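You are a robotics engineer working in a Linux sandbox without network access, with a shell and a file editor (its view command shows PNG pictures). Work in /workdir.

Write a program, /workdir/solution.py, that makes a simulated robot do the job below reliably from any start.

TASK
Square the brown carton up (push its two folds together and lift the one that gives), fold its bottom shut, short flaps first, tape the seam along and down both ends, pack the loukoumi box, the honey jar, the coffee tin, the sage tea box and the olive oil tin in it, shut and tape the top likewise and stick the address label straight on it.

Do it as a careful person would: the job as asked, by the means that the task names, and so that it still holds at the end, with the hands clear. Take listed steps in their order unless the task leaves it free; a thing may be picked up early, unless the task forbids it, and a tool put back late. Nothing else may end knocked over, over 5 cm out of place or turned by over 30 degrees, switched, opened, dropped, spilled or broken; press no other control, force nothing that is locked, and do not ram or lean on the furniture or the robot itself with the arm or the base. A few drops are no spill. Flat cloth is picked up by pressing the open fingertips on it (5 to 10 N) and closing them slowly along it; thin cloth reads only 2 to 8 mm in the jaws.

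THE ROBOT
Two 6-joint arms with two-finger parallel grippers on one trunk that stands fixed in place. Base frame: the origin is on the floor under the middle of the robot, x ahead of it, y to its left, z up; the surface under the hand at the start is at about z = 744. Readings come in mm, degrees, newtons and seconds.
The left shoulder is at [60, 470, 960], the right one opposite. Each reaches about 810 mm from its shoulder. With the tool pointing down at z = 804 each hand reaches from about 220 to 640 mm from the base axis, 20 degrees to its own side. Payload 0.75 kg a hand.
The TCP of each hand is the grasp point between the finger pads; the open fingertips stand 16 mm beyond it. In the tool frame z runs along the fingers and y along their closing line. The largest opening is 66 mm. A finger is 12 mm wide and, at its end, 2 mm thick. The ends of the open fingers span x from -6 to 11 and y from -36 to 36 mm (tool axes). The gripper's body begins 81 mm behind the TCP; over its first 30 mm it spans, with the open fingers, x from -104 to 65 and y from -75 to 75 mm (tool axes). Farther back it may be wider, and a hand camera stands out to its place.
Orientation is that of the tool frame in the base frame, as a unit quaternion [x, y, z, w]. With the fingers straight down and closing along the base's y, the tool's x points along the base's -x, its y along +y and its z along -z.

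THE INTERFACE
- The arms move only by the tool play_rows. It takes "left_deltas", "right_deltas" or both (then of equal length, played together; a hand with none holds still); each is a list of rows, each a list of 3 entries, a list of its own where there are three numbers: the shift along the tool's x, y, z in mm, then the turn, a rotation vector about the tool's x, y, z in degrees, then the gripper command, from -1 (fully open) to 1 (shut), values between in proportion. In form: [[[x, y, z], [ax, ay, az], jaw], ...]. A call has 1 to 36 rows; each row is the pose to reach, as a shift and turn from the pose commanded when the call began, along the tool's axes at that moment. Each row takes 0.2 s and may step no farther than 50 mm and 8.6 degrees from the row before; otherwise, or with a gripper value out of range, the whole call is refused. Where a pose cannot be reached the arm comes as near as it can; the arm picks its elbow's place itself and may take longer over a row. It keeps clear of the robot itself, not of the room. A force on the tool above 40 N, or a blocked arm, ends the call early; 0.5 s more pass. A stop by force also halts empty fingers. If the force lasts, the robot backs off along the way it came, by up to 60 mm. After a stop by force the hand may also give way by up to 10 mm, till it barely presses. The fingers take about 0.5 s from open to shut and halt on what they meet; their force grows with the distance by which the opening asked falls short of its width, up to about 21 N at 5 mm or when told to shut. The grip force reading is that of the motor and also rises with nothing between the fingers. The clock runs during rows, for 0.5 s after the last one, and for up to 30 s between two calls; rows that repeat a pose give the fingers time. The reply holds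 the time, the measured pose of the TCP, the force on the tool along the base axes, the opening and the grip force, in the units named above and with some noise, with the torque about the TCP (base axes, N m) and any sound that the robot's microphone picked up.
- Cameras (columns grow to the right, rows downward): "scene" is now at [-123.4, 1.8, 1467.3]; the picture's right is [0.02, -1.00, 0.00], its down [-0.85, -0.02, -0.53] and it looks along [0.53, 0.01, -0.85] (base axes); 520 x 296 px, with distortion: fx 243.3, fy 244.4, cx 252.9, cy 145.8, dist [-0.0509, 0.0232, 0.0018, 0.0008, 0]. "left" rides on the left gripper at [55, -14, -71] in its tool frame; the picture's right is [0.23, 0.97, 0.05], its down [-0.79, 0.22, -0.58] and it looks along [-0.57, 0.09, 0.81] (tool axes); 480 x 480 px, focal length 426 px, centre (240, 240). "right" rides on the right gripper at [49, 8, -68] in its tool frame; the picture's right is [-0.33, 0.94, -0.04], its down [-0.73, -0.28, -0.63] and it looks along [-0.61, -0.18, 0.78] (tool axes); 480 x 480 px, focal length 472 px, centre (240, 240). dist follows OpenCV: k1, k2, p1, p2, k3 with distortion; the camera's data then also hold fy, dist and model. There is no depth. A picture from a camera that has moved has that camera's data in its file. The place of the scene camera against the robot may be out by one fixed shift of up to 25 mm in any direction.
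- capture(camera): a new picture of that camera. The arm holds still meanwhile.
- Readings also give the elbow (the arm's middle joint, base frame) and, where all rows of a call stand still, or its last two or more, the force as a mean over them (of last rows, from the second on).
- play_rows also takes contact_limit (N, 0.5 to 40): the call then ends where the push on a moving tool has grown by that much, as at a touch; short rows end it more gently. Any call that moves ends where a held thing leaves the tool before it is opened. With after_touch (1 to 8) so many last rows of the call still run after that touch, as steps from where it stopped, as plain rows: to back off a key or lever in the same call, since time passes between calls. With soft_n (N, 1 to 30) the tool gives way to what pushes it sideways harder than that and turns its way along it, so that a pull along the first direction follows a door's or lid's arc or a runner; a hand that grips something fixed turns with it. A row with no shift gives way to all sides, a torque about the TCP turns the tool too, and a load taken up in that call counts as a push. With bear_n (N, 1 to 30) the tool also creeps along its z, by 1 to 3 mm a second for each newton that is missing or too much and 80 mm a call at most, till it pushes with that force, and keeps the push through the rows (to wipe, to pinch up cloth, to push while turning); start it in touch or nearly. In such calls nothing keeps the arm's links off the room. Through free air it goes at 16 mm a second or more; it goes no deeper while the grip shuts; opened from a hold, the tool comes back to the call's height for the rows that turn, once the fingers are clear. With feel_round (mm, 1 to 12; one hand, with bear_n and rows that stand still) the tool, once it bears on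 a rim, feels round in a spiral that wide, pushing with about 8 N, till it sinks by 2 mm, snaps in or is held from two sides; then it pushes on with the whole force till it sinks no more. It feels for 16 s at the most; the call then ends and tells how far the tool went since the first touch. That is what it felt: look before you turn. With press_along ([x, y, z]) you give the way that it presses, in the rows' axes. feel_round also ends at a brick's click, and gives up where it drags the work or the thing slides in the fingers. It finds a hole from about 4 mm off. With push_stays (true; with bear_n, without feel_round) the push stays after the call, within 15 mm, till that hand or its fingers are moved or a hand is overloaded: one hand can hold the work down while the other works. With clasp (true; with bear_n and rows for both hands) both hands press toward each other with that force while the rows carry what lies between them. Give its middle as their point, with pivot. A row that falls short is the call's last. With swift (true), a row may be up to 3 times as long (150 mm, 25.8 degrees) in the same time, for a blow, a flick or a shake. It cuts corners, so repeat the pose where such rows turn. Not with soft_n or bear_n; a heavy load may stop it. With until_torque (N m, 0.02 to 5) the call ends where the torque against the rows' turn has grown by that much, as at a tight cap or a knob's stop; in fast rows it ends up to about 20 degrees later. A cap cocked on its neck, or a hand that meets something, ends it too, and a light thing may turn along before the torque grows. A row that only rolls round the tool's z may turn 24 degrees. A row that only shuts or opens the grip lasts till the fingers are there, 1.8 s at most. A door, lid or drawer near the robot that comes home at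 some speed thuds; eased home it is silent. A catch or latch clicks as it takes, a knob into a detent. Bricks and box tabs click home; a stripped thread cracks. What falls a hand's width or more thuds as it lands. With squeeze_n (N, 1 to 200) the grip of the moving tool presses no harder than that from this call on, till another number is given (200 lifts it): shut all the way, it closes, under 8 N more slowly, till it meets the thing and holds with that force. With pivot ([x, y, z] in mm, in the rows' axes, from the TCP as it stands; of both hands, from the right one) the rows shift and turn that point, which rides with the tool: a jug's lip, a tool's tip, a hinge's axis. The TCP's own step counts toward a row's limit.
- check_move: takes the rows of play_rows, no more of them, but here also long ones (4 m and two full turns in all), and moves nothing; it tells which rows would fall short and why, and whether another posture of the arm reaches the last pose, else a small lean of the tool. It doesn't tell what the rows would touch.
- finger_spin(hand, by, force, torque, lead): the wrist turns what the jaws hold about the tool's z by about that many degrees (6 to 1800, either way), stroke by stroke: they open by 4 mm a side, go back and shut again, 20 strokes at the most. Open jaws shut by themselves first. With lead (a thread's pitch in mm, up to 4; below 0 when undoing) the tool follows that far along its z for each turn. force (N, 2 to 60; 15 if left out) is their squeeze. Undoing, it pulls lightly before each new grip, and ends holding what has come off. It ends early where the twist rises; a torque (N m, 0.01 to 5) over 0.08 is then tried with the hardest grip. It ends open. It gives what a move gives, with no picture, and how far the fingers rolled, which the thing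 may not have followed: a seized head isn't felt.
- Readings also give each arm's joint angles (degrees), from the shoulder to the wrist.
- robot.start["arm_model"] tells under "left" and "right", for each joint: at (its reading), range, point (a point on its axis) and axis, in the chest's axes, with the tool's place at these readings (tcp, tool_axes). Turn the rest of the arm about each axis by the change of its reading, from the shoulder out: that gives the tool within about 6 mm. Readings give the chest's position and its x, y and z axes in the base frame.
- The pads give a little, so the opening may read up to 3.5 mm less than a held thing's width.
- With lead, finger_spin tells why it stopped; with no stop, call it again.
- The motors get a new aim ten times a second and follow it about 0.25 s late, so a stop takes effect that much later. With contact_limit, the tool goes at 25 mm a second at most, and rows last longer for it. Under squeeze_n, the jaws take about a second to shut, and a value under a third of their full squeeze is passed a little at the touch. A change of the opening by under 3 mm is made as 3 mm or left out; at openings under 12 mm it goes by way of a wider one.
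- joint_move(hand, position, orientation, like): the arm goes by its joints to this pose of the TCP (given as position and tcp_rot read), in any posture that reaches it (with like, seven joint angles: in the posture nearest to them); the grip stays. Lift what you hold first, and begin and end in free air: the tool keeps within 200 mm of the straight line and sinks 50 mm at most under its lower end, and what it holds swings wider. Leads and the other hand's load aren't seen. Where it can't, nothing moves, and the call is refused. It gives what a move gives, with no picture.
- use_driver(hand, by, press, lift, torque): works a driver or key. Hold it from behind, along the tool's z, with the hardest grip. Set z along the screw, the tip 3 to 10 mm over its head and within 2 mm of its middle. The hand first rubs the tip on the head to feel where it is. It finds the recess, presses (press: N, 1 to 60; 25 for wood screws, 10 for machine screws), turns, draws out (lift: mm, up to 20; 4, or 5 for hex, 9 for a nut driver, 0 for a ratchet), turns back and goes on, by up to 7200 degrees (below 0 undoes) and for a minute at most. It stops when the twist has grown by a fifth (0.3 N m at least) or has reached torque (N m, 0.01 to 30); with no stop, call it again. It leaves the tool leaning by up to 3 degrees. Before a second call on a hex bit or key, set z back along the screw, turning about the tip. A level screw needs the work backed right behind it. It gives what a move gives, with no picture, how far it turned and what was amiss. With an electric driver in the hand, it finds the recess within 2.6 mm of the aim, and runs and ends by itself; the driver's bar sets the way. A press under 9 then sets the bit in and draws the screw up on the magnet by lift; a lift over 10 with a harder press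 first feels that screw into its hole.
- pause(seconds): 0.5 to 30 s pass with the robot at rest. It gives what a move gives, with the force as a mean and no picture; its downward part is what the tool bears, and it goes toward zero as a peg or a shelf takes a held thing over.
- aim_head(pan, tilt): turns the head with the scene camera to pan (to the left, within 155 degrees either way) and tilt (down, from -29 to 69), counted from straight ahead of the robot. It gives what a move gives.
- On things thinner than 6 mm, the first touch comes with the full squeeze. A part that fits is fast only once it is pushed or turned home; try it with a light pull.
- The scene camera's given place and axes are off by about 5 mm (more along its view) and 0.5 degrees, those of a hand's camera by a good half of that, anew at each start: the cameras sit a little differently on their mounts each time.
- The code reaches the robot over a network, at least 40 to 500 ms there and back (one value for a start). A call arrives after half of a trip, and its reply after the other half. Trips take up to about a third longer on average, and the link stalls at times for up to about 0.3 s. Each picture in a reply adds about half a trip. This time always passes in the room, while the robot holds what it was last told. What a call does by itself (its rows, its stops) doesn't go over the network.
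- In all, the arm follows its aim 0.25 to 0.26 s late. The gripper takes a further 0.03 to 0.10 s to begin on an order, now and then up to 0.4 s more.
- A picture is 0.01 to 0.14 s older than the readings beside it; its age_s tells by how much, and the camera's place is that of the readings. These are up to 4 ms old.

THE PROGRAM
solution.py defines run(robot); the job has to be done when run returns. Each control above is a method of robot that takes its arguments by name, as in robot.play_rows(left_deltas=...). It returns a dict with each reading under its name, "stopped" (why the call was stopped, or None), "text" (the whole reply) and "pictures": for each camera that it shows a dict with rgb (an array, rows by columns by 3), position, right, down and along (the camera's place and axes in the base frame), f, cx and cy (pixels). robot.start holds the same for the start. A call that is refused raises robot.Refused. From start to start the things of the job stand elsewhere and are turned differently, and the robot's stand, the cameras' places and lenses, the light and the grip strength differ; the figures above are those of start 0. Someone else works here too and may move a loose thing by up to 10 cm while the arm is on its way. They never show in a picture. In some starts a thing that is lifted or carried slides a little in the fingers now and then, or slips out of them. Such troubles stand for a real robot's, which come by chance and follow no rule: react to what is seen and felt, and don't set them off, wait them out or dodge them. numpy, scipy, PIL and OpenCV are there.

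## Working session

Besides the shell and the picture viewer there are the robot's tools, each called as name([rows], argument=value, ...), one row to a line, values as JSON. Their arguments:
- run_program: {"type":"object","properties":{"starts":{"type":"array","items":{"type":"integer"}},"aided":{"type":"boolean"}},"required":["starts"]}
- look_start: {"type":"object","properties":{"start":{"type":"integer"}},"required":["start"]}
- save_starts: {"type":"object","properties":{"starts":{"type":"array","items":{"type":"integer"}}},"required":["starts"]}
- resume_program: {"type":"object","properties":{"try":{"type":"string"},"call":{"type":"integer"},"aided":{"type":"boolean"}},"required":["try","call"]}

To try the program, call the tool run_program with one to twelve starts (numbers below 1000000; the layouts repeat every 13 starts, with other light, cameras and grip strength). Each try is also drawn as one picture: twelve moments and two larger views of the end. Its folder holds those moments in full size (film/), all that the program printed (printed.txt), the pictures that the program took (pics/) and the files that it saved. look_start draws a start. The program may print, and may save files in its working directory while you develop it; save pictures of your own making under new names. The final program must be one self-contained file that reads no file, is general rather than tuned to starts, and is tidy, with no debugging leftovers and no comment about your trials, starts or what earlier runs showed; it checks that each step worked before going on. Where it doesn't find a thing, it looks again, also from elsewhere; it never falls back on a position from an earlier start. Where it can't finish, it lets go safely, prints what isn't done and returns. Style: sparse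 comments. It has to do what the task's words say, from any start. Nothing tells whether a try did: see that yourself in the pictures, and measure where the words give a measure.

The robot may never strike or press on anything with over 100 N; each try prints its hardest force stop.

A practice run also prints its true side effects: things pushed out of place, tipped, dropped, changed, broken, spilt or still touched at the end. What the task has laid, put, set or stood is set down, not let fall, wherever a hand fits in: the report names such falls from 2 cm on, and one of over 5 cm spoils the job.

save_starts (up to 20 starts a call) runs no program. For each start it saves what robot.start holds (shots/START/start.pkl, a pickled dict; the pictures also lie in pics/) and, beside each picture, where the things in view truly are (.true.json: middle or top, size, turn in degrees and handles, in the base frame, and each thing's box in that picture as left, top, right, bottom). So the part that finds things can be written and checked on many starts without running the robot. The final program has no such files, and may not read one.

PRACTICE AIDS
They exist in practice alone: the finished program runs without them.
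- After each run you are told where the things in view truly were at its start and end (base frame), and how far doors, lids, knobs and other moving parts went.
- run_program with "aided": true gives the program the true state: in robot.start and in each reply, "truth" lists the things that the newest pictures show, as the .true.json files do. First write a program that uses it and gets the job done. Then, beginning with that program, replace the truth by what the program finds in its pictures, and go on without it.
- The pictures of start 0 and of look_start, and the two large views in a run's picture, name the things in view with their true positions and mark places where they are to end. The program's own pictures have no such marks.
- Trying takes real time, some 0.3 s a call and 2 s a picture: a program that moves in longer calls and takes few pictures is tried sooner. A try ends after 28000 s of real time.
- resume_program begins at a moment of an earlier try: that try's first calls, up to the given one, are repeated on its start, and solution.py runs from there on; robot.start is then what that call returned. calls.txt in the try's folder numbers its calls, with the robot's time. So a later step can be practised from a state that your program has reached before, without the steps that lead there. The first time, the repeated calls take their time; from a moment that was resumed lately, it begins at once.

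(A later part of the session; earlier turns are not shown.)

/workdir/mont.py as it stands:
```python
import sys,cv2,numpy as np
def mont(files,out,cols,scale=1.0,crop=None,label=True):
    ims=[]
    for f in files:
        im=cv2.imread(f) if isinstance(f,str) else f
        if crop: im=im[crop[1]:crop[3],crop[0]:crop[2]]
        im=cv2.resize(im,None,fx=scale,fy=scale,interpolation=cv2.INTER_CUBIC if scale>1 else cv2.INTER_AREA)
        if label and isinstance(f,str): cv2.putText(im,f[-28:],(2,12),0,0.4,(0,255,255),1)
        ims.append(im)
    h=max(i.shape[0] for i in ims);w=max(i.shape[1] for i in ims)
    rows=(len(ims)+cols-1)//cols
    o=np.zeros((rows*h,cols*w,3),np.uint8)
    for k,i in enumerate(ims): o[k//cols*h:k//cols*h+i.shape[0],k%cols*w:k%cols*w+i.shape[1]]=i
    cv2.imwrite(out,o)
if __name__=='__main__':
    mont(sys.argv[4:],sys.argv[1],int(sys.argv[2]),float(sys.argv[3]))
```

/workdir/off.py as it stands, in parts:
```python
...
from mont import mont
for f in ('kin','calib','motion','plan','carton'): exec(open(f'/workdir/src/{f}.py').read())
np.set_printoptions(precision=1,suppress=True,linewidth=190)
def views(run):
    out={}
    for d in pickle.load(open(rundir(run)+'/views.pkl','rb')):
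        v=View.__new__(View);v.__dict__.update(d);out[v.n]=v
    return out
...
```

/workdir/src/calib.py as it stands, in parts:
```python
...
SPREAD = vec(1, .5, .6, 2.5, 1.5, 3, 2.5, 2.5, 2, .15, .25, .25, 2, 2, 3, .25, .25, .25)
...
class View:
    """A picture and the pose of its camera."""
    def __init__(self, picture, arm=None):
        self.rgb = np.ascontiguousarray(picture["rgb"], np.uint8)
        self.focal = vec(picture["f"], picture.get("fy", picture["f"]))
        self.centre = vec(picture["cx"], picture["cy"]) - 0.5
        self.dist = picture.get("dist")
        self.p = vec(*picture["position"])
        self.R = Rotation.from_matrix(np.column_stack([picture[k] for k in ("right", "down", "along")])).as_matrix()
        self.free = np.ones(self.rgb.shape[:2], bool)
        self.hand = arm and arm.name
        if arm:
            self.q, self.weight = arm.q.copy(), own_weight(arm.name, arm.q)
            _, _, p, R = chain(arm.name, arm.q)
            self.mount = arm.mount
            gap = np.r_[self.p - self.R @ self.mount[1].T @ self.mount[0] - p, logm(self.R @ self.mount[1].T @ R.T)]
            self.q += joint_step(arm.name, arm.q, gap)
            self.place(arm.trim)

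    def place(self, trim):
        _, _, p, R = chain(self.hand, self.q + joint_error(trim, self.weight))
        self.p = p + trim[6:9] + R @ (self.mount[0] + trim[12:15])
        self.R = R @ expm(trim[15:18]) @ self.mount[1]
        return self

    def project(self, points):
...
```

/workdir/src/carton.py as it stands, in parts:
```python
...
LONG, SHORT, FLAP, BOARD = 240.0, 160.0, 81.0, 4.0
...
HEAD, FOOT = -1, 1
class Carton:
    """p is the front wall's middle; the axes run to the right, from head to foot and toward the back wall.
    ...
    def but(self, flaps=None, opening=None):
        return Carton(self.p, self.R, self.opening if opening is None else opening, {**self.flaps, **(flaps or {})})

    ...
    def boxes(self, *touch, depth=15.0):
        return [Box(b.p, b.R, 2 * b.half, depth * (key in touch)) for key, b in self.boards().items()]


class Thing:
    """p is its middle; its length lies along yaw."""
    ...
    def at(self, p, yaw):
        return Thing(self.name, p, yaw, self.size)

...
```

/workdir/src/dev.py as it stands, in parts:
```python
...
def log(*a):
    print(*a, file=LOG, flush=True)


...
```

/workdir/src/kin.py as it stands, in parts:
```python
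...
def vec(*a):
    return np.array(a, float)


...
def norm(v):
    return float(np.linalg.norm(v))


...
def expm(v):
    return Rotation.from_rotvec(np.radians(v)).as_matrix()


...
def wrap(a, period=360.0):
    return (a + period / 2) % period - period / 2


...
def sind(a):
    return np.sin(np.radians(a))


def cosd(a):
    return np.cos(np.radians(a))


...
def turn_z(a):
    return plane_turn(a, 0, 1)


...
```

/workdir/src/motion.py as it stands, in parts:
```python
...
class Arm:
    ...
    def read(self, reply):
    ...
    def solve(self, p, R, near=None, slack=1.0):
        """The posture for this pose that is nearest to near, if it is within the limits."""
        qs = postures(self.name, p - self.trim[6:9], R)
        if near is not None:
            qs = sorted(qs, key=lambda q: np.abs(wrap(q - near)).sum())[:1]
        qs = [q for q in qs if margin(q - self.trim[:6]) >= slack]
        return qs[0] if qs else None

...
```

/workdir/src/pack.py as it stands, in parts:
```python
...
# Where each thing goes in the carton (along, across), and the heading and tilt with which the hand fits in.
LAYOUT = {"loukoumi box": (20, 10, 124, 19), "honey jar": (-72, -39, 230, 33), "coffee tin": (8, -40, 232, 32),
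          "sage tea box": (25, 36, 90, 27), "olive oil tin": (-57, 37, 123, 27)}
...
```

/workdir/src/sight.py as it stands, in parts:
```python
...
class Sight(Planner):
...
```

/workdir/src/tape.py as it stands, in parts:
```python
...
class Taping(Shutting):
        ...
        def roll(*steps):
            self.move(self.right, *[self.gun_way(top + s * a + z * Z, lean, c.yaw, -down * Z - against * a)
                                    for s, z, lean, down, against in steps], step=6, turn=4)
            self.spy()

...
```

View /workdir/v/a.png

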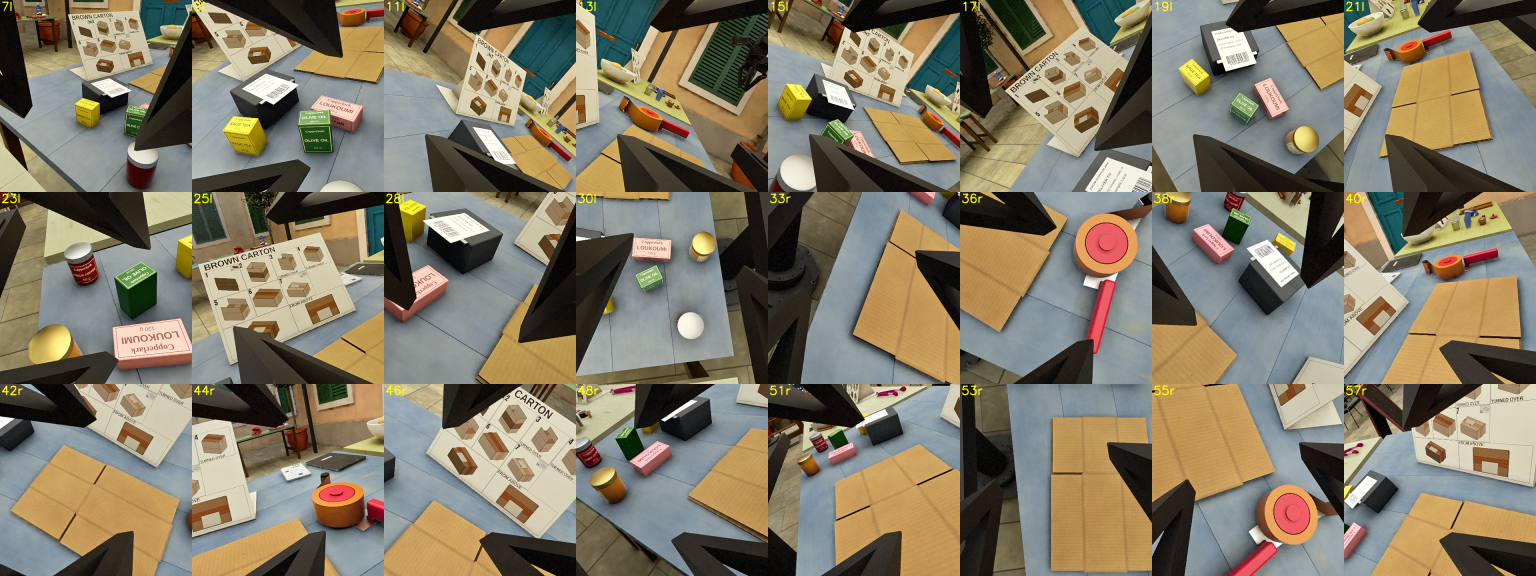

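```bash
cd /workdir && cat >> off.py <<'E'
def cal(s):
    d=pickle.load(open(f'/workdir/cal/{s}.pkl','rb'));V=[]
    for k in d['V']:
        v=View.__new__(View);v.__dict__.update(k);V.append(v)
    d['V']=V;return d
E
cat > t.py <<'E'
from off import *
def corners(p,yaw,size,rnd=False):
    a=np.arange(0,360,30);c=np.c_[cosd(a),sind(a)] if rnd else np.array([[1,1],[1,-1],[-1,-1],[-1,1]])
    return np.vstack([np.c_[c,np.full(len(c),z)] for z in(-1,1)])*vec(*size)/2@turn_z(yaw).T+p
D=[]
for s in range(13):
    d=cal(s);TR=d['TR'];T=d['table'];O={}
    for k in ('loukoumi box','honey jar','coffee tin','sage tea box','olive oil tin','address label'):
        t=TR[k];O[k.split()[0]]=corners(t['centre'],t['yaw'],t['size'],k in('honey jar','coffee tin'))
    t=TR['brown carton'];O['carton']=corners(t['centre']+turn_z(t['yaw'])@vec(80,0,6),t['yaw'],(400,255,4))
    t=TR['red tape gun'];G=lambda *p:vec(*t['centre'][:2],T)+turn_z(t['yaw'])@vec(*p)
    O['roll']=corners(G(35,8.5,29),0,(108,108,48),1);O['handle']=corners(G(-90,-16.5,29),t['yaw'],(125,22,30))
    t=TR['label feeder'];F=corners(t['centre'],t['yaw'],t['size']);c=TR['brown carton']
    O['table']=corners(c['centre']+turn_z(c['yaw'])@vec(0,30,-2),c['yaw'],(800,240,0))
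    for v in d['V']:
        M={}
        for k,P in {**O,'feeder':F}.items():
            m=np.zeros(v.rgb.shape[:2],np.uint8)
            if ((P-v.p)@v.R[:,2]).min()>20: cv2.fillConvexPoly(m,cv2.convexHull(v.project(P).round().astype(np.int32)),1)
            M[k]=m
        e=np.ones((9,9) if v.hand else (5,5))
        for k in O:
            oth=sum(cv2.dilate(m,e) for j,m in M.items() if j not in(k,'table') and (k,j)!=('address','feeder'))
            px=cv2.GaussianBlur(v.rgb,(0,0),.7)[(cv2.erode(M[k],e)>0)&(oth==0)&v.free]
            if len(px): D.append((s,v.hand,k,px[np.random.permutation(len(px))[:400]]))
pickle.dump(D,open('/tmp/col.pkl','wb'))
E
python3 t.py; cat > t2.py <<'E'
from off import *
D=pickle.load(open('/tmp/col.pkl','rb'))
def f(p):
    l=np.log(p+12.);return np.c_[l[:,0]-l[:,1],l[:,2]-l[:,1],l.max(1)]
ref={}
for s in range(13):
    for h in('left','right',None): ref[s,h]=np.median(f(np.vstack([d[3] for d in D if d[:3]==(s,h,'table')])),0)
r=np.array(list(ref.values()));print(r.mean(0).round(2).tolist(),r.std(0).round(2).tolist(),r.min(0).round(2).tolist(),r.max(0).round(2).tolist())
ims=[]
for k in ('table','carton','roll','handle','address','loukoumi','honey','coffee','sage','olive'):
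    x=np.vstack([f(d[3])-ref[d[:2]] for d in D if d[2]==k]);c=np.vstack([d[3] for d in D if d[2]==k])
    i=np.clip(((0.4-x[:,1])*110).astype(int),0,329);j=np.clip(((x[:,0]+1)*100).astype(int),0,299)
    n=np.zeros((330,300));np.add.at(n,(i,j),1);im=cv2.applyColorMap((255*(n/n.max())**.35).astype(np.uint8),cv2.COLORMAP_JET);im[n==0]=0
    for a in np.arange(-3,3,.5):
        cv2.line(im,(int((a+1)*100),0),(int((a+1)*100),330),(200,200,200) if a==0 else (70,70,70));cv2.line(im,(0,int((.4-a)*110)),(300,int((.4-a)*110)),(200,200,200) if a==0 else (70,70,70))
    cv2.putText(im,k+' %.1f %.1f %.1f'%tuple(np.percentile(x[:,2],[3,50,97])),(3,320),0,.55,(255,255,255));ims.append(im)
mont(ims,'v/a.png',5,1)
E
python3 t2.py
```

```text
[-0.09, 0.05, 4.83] [0.05, 0.07, 0.12] [-0.22, -0.08, 4.55] [-0.01, 0.19, 5.07]
```

View /workdir/v/a.png

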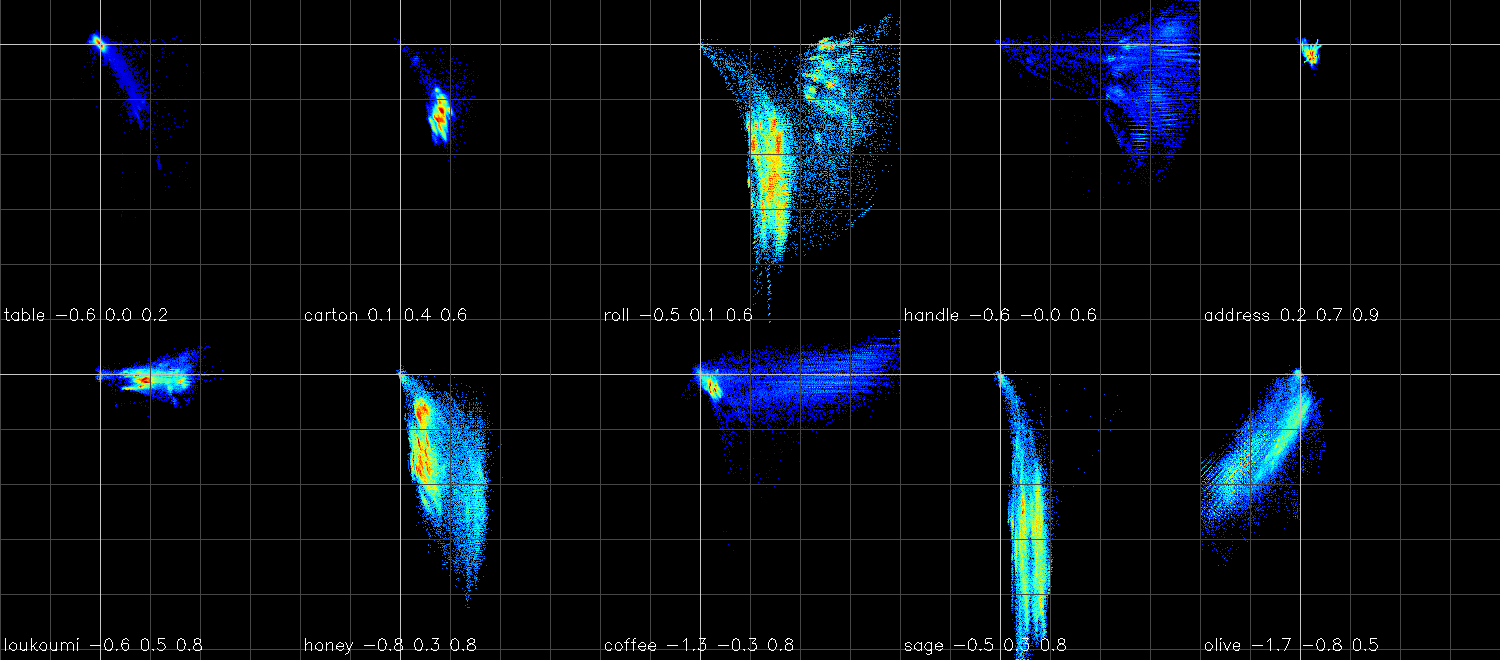

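```bash
cd /workdir && cat > src/fit.py <<'E'


# ---------------------------------------------------------------- fitting shapes to pictures

# Log red/green, log blue/green and log brightness, counted from the table's: means, then spreads.
PAINTS = {"table": (0, 0, -.1, .045, .05, .3), "brown": (.38, -.55, 0, .075, .14, .5),
          "orange": (.62, -.95, .1, .09, .26, .5), "red": (1.1, -.15, -.2, .24, .2, .6),
          "pink": (.5, -.05, .3, .12, .06, .5), "gold": (.23, -.55, .4, .06, .2, .3),
          "yellow": (.27, -1.3, .3, .08, .2, .5), "green": (-.3, -.5, -.6, .15, .2, .6),
          "white": (.11, -.1, .6, .04, .055, .17)}


def tones(rgb):
    r, g, b = np.moveaxis(np.log(cv2.GaussianBlur(rgb.astype(np.float32), (0, 0), 0.6) + 25), 2, 0)
    return np.dstack([r - g, b - g, np.maximum(np.maximum(r, g), b)])


def painted(view, paints):
    """For each pixel, how likely it has one of these paints."""
    def unlike(paint):
        mean, spread = np.float32(PAINTS[paint]).reshape(2, 3)
        return (((view.tones - mean) / spread) ** 2).sum(2)

    if paints not in view.maps:
        rival = 10 if "table" in paints else np.minimum(unlike("table"), 10)
        view.maps[paints] = 0.5 + 0.5 * np.tanh((rival - np.min([unlike(p) for p in paints], 0)) / 4)
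    return view.maps[paints]


def pick(image, pixels):
    """The image's values at an array of pixels; zero outside."""
    flat = np.clip(pixels, -9, 9999).reshape(-1, 1, 2).astype(np.float32)
    parts = [cv2.remap(image.astype(np.float32, copy=False), flat[k:k + 30000], None, cv2.INTER_LINEAR)
             for k in range(0, len(flat), 30000)]
    return np.concatenate(parts).reshape(*pixels.shape[:-1], *image.shape[2:])


def corners(p, R, size, sides=4):
    """The corners of a box or, with more sides, of a cylinder."""
    a = (np.arange(2 * sides) + 0.5) * 360 / sides
    ring = np.column_stack([cosd(a), sind(a)]) * (2 ** 0.5 if sides == 4 else 1.01)
    return p + (np.column_stack([ring, np.repeat([-1, 1], sides)]) * np.asarray(size) / 2) @ R.T


class Model:
    """shape(x) gives the corners of convex parts; x is expected within spread of its first value."""

    def __init__(self, shape, x, spread, *paints):
        self.shape, self.paints, self.spread = shape, paints, vec(*spread)
        self.x, self.mean = vec(*x), vec(*x)
        self.hits = self.tries = 0

    @property
    def match(self):
        return self.hits / (self.tries + 3)

    def points(self, x):
        return np.vstack(self.shape(x))


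def outline(view, parts):
    """Places on the outline, as weights of the corners, and their outward normals."""
    mask, first, spans, pixels = np.zeros(view.free.shape, np.uint8), 0, [], view.project(np.vstack(parts))
    for part in parts:
        u = pixels[first:first + len(part)]
        if ((part - view.p) @ view.R[:, 2]).min() > 25:
            hull = cv2.convexHull(u.astype(np.float32), returnPoints=False)[:, 0]
            cv2.fillConvexPoly(mask, u[hull].round().astype(np.int32), 1)
            ends = np.r_[0, np.cumsum(np.linalg.norm(u[np.roll(hull, -1)] - u[hull], axis=1))]
            at = np.interp(np.arange(1, ends[-1], 6 if view.hand else 1.5), ends, np.arange(len(ends)))
            k = at.astype(int)
            spans += zip(first + hull[k], first + np.roll(hull, -1)[k], at - k)
        first += len(part)
    if not spans:
        return np.zeros((0, first)), np.zeros((0, 2))
    i, j, t = map(np.array, zip(*spans))
    way = pixels[j] - pixels[i]
    at, normal = pixels[i] + t[:, None] * way, way[:, ::-1] * [1, -1] / np.linalg.norm(way, axis=1, keepdims=True)
    ok = (pick(mask, at + 2 * normal) < 0.2) & (pick(view.free, at) > 0.99)
    every = np.eye(first)
    return every[i[ok]] * (1 - t[ok, None]) + every[j[ok]] * t[ok, None], normal[ok]


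def edges(view, model, reach):
    """Where the paint ends, within reach (mm) of the outline: corner weights, normals, pixels, places tried."""
    parts = model.shape(model.x)
    weights, normal = outline(view, parts)
    if not len(normal):
        return weights, normal, normal, 0
    points = np.vstack(parts)
    at = weights @ view.project(points)
    n = int(np.clip(reach * view.focal[0] / norm(points.mean(0) - view.p), 2, 60)) + 4
    steps, rows = np.arange(-n, n + 1.0), np.arange(len(at))
    line = at[:, None] + steps[:, None] * normal[:, None]
    paint, free = pick(painted(view, model.paints), line), pick(view.free, line)
    drop = cv2.filter2D(paint, -1, np.float32([[1, 1, 1, 0, -1, -1, -1]]) / 3) * cv2.erode(free, np.ones((1, 7)))
    best = 4 + (drop * (1 - 0.4 * (steps / n) ** 2))[:, 4:-4].argmax(1)
    near = pick(view.rgb, line[rows[:, None], best[:, None] + np.arange(-4, 5)])
    slope = np.maximum(np.einsum("nkc,nc->nk", near[:, :-2] - near[:, 2:], near[:, 1] - near[:, -2]), 0)
    peak = 1 + slope[:, 1:-1].argmax(1)
    a, b, c = (slope[rows, peak + k] for k in (-1, 0, 1))
    offset = steps[best] + peak - 3 + np.clip((c - a) / np.maximum(4 * b - 2 * a - 2 * c, 1), -1, 1)
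    ok = drop[rows, best] > 0.45
    return weights[ok], normal[ok], (at + offset[:, None] * normal)[ok], len(at)


def fit(models, views, reaches=(14, 10, 7, 5, 3, 3), cameras=None):
    """Fits the models' outlines; cameras, if given, is refined along with them."""
    sizes = np.cumsum([0] + [len(m.x) for m in models])
    own = sizes[-1]
    for reach in reaches:
        H = np.diag(np.r_[np.concatenate([m.spread ** -2 for m in models]), np.zeros(len(cameras.x) if cameras else 0)])
        g = np.r_[np.concatenate([(m.x - m.mean) / m.spread ** 2 for m in models]), np.zeros(len(H) - own)]
        if cameras:
            H[own:, own:], g[own:] = cameras.sure, cameras.sure @ (cameras.x - cameras.mean)
        nudged = [cameras.nudged(v) if cameras else ([], []) for v in views]
        for m, first in zip(models, sizes):
            points = m.points(m.x)
            moved = np.array([m.points(m.x + 0.01 * e) for e in np.eye(len(m.x))])
            m.hits = m.tries = 0
            for v, (columns, others) in zip(views, nudged):
                weights, normal, seen, tries = edges(v, m, reach)
                u = v.project(points)
                r = ((weights @ u - seen) * normal).sum(1)
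                rates = np.array([*v.project(moved.reshape(-1, 3)).reshape(len(m.x), -1, 2),
                                  *[o.project(points) for o in others]]) - u
                J = 100 * ((weights @ rates) * normal).sum(2)
                zoom = v.focal[0] / norm(points.mean(0) - v.p)
                w = (0.5 if v.hand else 2) / (1 + (r / (0.5 + 0.25 * reach * zoom)) ** 2)
                k = np.r_[first:first + len(m.x), own + np.array(columns, int)]
                H[np.ix_(k, k)] += (J * w) @ J.T
                g[k] += (J * w) @ r
                m.hits, m.tries = m.hits + (np.abs(r) < 0.7 + 1.5 * zoom).sum(), m.tries + tries
        step = -np.linalg.solve(H, g)
        for m, first in zip(models, sizes):
            m.x = m.x + step[first:first + len(m.x)]
        if cameras:
            cameras.x = cameras.x + step[own:]
            cameras.place(views)


def vote(model, views, shifts, turns=(0,)):
    """Moves the model, whose x begins with place and yaw, to where most of it has its paint."""
    best = []
    for turn in turns:
        x = model.x + turn * (np.arange(len(model.x)) == 2)
        inner = np.vstack([p.mean(0) + 0.7 * (p[::1 + len(p) // 9] - p.mean(0)) for p in model.shape(x)])
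        places = (np.column_stack([shifts, np.zeros(len(shifts))])[:, None] + inner).reshape(-1, 3)
        yes, count = 0, 0.5 * len(inner)
        for v in views:
            u = v.project(places).reshape(len(shifts), -1, 2)
            free = pick(v.free, u) * (1 if v.hand else 2)
            yes, count = yes + (free * pick(painted(v, model.paints), u)).sum(1), count + free.sum(1)
        k = (yes / count).argmax()
        best.append(((yes / count)[k], x + np.r_[shifts[k], np.zeros(len(x) - 2)]))
    share, model.x = max(best, key=lambda b: b[0])
    model.mean[:3] = model.x[:3]
    return share


def grid(xs, ys):
    return np.array(list(product(xs, ys)), float)


class Cameras:
    """Both arms' trims, then the scene camera's shift and turn."""

    def __init__(self, trims, covariance):
        self.x = self.mean = np.r_[trims.ravel(), np.zeros(6)]
        self.sure = np.diag(np.r_[np.tile(SPREAD, 2), [15.0] * 3, [0.5] * 3] ** -2)
        self.sure[:-6, :-6] = 0.7 * self.sure[:-6, :-6] + 0.3 * np.linalg.inv(covariance)

    def columns(self, hand):
        n = len(SPREAD)
        return np.arange(*{"left": (0, n), "right": (n, 2 * n), None: (2 * n, 2 * n + 6)}[hand])

    def place(self, views):
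        for v in views:
            v.place(self.x[self.columns(v.hand)])

    def nudged(self, view):
        k = self.columns(view.hand)
        return k, [copy(view).place(self.x[k] + 0.01 * e) for e in np.eye(len(k))]


# Usual size and paints.
GOODS = {"loukoumi box": ((100, 52, 33), "pink"), "honey jar": ((53, 53, 64), "gold", "orange"),
         "coffee tin": ((55, 55, 72), "red", "white"), "sage tea box": ((62, 42, 70), "yellow"),
         "olive oil tin": ((52, 34, 72), "green")}
GUN, LABEL, FEEDER = "red tape gun", "address label", "label feeder"


def goods_model(thing, table, slack):
    def shape(x):
        size = x[[3, 3 if thing.round else 4, 5]]
        return [corners(vec(*x[:2], table + x[5] / 2), turn_z(0 if thing.round else x[2]), size, 20 if thing.round else 4)]

    return Model(shape, [*thing.p[:2], thing.yaw, *thing.size], [30, 30, 40, *slack * thing.size], *GOODS[thing.name][1:])


def label_model(p, yaw):
    return Model(lambda x: [corners(x[[0, 1, 3]], turn_z(x[2]), (76, 114, 0.2))],
                 [*p[:2], yaw, p[2]], [30, 30, 20, 5], "white")


def gun_parts(p, R):
    return [corners(p + R @ vec(35, 8.5, 29), R, (108, 108, 48), 24), corners(p + R @ vec(-90, -16.5, 29), R, (125, 22, 30))]


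def gun_model(p, yaw, table):
    return Model(lambda x: gun_parts(x[[0, 1, 3]], turn_z(x[2])), [*p[:2], yaw, table], [30, 30, 20, 3], "orange", "red")


def carton_model(c, opening=2.0, flaps=(0.1,) * 4, height=1.0):
    """Also has carton(x); opening and flaps are how far these may differ from c."""
    def carton(x):
        k = c.but({(wall, HEAD): x[5 + wall] for wall in range(4)}, x[4])
        return k.moved(k.middle + x[[0, 1, 3]], turn_z(x[2]))

    model = Model(lambda x: [corners(b.p, b.R, 2 * b.half) for b in carton(x).boxes()],
                  [0, 0, 0, 0, c.opening, *[c.flaps[wall, HEAD] for wall in range(4)]],
                  [30, 30, 15, height, opening, *flaps], "brown")
    model.carton = carton
    return model
E
python3 - <<'E'
s=open('/workdir/src/calib.py').read()
s=s.replace('''        self.hand = arm and arm.name
''','''        self.hand, self.told = arm and arm.name, (self.p, self.R)
        self.tones, self.maps = None, {}
''').replace('''    def place(self, trim):
''','''    def place(self, trim):
        if not self.hand:
            self.p, self.R = self.told[0] + trim[:3], expm(trim[3:]) @ self.told[1]
            return self
''')
open('/workdir/src/calib.py','w').write(s)
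s=open('/workdir/off.py').read()
s=s.replace("'plan','carton')","'plan','carton','fit','sight')").replace("v.__dict__.update(k);V","v.__dict__.update(k);v.told=(v.p,v.R);v.maps={};V")
open('/workdir/off.py','w').write(s)
s=open('/workdir/src/sight.py').read()
s+='''
    def prepare(self, view):
        view.tones = tones(view.rgb) - self.blue[view.hand]
        return view

    def take_stock(self, views):
        """Finds the table's colour and all things, and trues the cameras on them."""
        middle = np.column_stack([grid(range(330, 720, 8), range(-620, 380, 8)), np.full(49 * 125, self.table)])
        self.blue = {}
        for hand in ("left", "right", None):
            seen = np.vstack([pick(tones(v.rgb) * v.free[..., None], v.project(middle)) for v in views if v.hand == hand])
            seen = seen[seen[:, 2] > 4.3]
            cool = seen[:, 1] - seen[:, 0]
            self.blue[hand] = np.median(seen[cool > np.percentile(cool, 80) - 0.12], 0)
        for v in views:
            self.prepare(v)
        flat = carton_model(Carton((400, -150, self.table - 4), turn_z(-90), 2.7), 0.1, height=10)
        vote(flat, views[::2], grid(range(-160, 200, 20), range(-140, 160, 20)), range(-40, 41, 8))
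        fit([flat], views, (35, 25, 18, 12))
        fit([flat], views, (30, 20, 12, 8), self.cameras)
        self.table = flat.carton(flat.x).p[2] - BOARD / 2
        models = {GUN: gun_model((0, 0), 0, self.table), LABEL: label_model((0, 0, self.table + 75.5), -90)}
        vote(models[GUN], views[::2], grid(range(260, 760, 14), range(-760, -360, 14)), range(-60, 90, 10))
        vote(models[LABEL], views, grid(range(400, 760, 10), range(-80, 380, 10)), range(-30, 31, 15))
        for name, (size, *paints) in GOODS.items():
            m = goods_model(Thing(name, (0, 0, 0), 0, size), self.table, 0.06)
            vote(m, views, grid(range(200, 780, 8), range(-120, 480, 8)))
            tries = [copy(m) for _ in range(1 if size[0] == size[1] else 4)]
            for k, m in enumerate(tries):
                m.x = m.mean = m.x + 45 * k * (np.arange(6) == 2)
                fit([m], views)
            models[name] = max(tries, key=lambda m: m.hits)
        fit([models[GUN], models[LABEL]], views)
        fit([flat, *models.values()], views, (8, 5, 4, 3), self.cameras)
        return flat, models
'''
open('/workdir/src/sight.py','w').write(s)
E
cat > t.py <<'E'
from off import *
import time
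for s in map(int,sys.argv[1:]):
    d=cal(s);V=d['V'];TR=d['TR'];g=Sight.__new__(Sight);g.table=744.;g.cameras=Cameras(d['trims'],d['cov']);t0=time.time()
    flat,M=g.take_stock(V);c=flat.carton(flat.x);t=TR['brown carton'];f=lambda a:' '.join('%.0f'%k for k in a)
    o=f"{s} {time.time()-t0:.0f}s C {f(c.p-t['centre'])} y{wrap(c.yaw-t['yaw']):.0f} {flat.match:.2f}"
    for k,m in M.items():
        t=TR[k];o+=f" |{k[:3]} {f(m.x[:2]-t['centre'][:2])}"+(f" y{wrap(m.x[2]-t['yaw'],180):.0f}" if k[:3] not in('hon','cof') else '')
        o+=(" s "+f((m.x[3:]-t['size'])[::1+(k[:3] in('hon','cof'))]) if k in GOODS else ' z%.0f'%(m.x[3]-d['table']-75.5*(k==LABEL)))+' %.2f'%m.match
    print(o.replace('-0 ','0 ').replace(' 0.',' .'),flush=True)
    pickle.dump((g.cameras.x,g.blue,flat.x,{k:m.x for k,m in M.items()},g.table),open(f'/tmp/st{s}.pkl','wb'))
E
cat > par <<'E'
#!/bin/bash
export OMP_NUM_THREADS=1 OPENBLAS_NUM_THREADS=1; python3 $1 0 1 2 3 4 5 6 > /tmp/a.txt 2>&1 & python3 $1 7 8 9 10 11 12 > /tmp/b.txt 2>&1; wait; cat /tmp/a.txt /tmp/b.txt
E
chmod +x par; ./par t.py | tail -20
```

```text
0 6s C 3 -2 5 y0 .85 |red 2 -1 y0 z3 .84 |add 4 -2 y0 z4 .96 |lou 4 -1 y-1 s -1 -1 -1 .97 |hon -218 178 s 6 3 .12 |cof 5 -2 s -3 -1 .67 |sag 4 -1 y0 s -1 0 -2 .83 |oli 4 -3 y0 s -3 -2 -2 .86
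1 6s C -3 0 4 y0 .86 |red 0 1 y1 z2 .78 |add -3 1 y0 z1 .94 |lou -3 1 y0 s -1 -1 -1 .95 |hon -2 1 s -2 -2 .76 |cof 128 -165 s 8 5 .17 |sag -3 1 y1 s -1 -1 -2 .86 |oli -4 0 y0 s -2 -2 -2 .86
2 6s C 7 0 7 y0 .85 |red 8 0 y1 z6 .81 |add 220 -209 y-12 z-1 .09 |lou 6 1 y0 s -1 0 -1 .91 |hon 68 -401 s -2 -9 .03 |cof 342 -140 s 6 -2 .19 |sag 6 0 y0 s 0 -1 -1 .68 |oli 7 2 y90 s -18 14 -2 .66
3 6s C -3 -5 4 y0 .89 |red -3 77 y24 z1 .09 |add 1 -6 y-1 z2 .94 |lou 0 -3 y-1 s -1 0 -2 .91 |hon -1 -4 s -1 -2 .60 |cof 359 -394 s 4 -1 .29 |sag 0 -6 y89 s -21 19 -2 .78 |oli 1 -4 y-1 s -3 -1 -2 .82
4 6s C 4 3 6 y1 .89 |red 8 3 y1 z4 .86 |add 2 5 y1 z4 .95 |lou 3 4 y0 s -1 -1 -1 .94 |hon 228 -264 s -2 -3 .05 |cof 116 323 s -2 -2 .06 |sag 2 4 y0 s -1 0 0 .77 |oli 2 4 y0 s -1 -2 -2 .83
5 6s C 0 -3 2 y-1 .89 |red 2 -3 y1 z-2 .83 |add 0 -5 y-1 z1 .92 |lou 0 -4 y-1 s -1 -1 -1 .92 |hon 239 -221 s -1 -4 .05 |cof 435 -299 s 2 -12 .23 |sag 1 -5 y0 s -1 -2 -1 .73 |oli 0 -4 y90 s -20 17 -2 .91
6 5s C 9 3 3 y1 .75 |red 14 4 y1 z2 .78 |add 6 4 y0 z2 .96 |lou -27 2 y-89 s 7 5 -3 .35 |hon 6 2 s -1 -2 .72 |cof 312 -269 s 10 9 .22 |sag 4 4 y1 s -2 -1 -2 .75 |oli 4 2 y1 s -1 -1 -4 .92
7 7s C 6 3 6 y0 .86 |red 12 5 y1 z6 .87 |add 2 7 y1 z5 .97 |lou 3 6 y1 s -1 -1 -2 .97 |hon 52 -239 s 2 -1 .09 |cof 0 5 s -2 -2 .73 |sag 0 4 y1 s -1 0 -3 .83 |oli 1 6 y2 s -2 -2 -2 .79
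8 6s C 1 -1 2 y0 .87 |red 4 2 y0 z2 .78 |add 0 0 y0 z0 .94 |lou 0 -1 y0 s -1 -1 -1 .95 |hon 197 245 s 3 -2 .03 |cof 0 -1 s -3 -2 .68 |sag 0 -1 y0 s -1 -1 -1 .87 |oli 1 0 y-1 s -2 -1 -3 .90
9 6s C 3 2 4 y0 .80 |red 3 3 y2 z4 .73 |add 4 1 y0 z1 .95 |lou 4 2 y-1 s -1 -1 -1 .94 |hon 474 -411 s -4 -6 .06 |cof 5 2 s -3 -1 .61 |sag 5 3 y-90 s -21 19 -1 .83 |oli 4 2 y-1 s -1 -2 -2 .90
10 6s C 0 1 4 y0 .86 |red 3 1 y1 z2 .73 |add -2 3 y0 z1 .86 |lou -2 1 y1 s -1 0 -1 .99 |hon -2 1 s -2 -1 .61 |cof 262 -128 s 4 -1 .22 |sag -3 1 y0 s -1 -1 -2 .87 |oli -3 2 y1 s -2 -2 -2 .85
11 6s C -5 0 5 y0 .82 |red -5 0 y0 z4 .78 |add -4 0 y0 z2 .93 |lou -4 1 y-1 s 0 0 -1 .86 |hon 169 -379 s 4 -3 .03 |cof 204 -33 s 3 -3 .24 |sag -4 1 y0 s -1 -1 0 .87 |oli -4 1 y0 s -2 -1 -2 .90
12 5s C 4 0 4 y0 .85 |red 6 1 y1 z-1 .76 |add 4 0 y0 z2 .96 |lou 4 0 y0 s -2 -1 -1 .93 |hon -9 -379 s 0 -5 .04 |cof 4 0 s -3 -2 .71 |sag 4 -1 y0 s -1 -1 -2 .85 |oli 4 0 y0 s -2 -1 -2 .93
```

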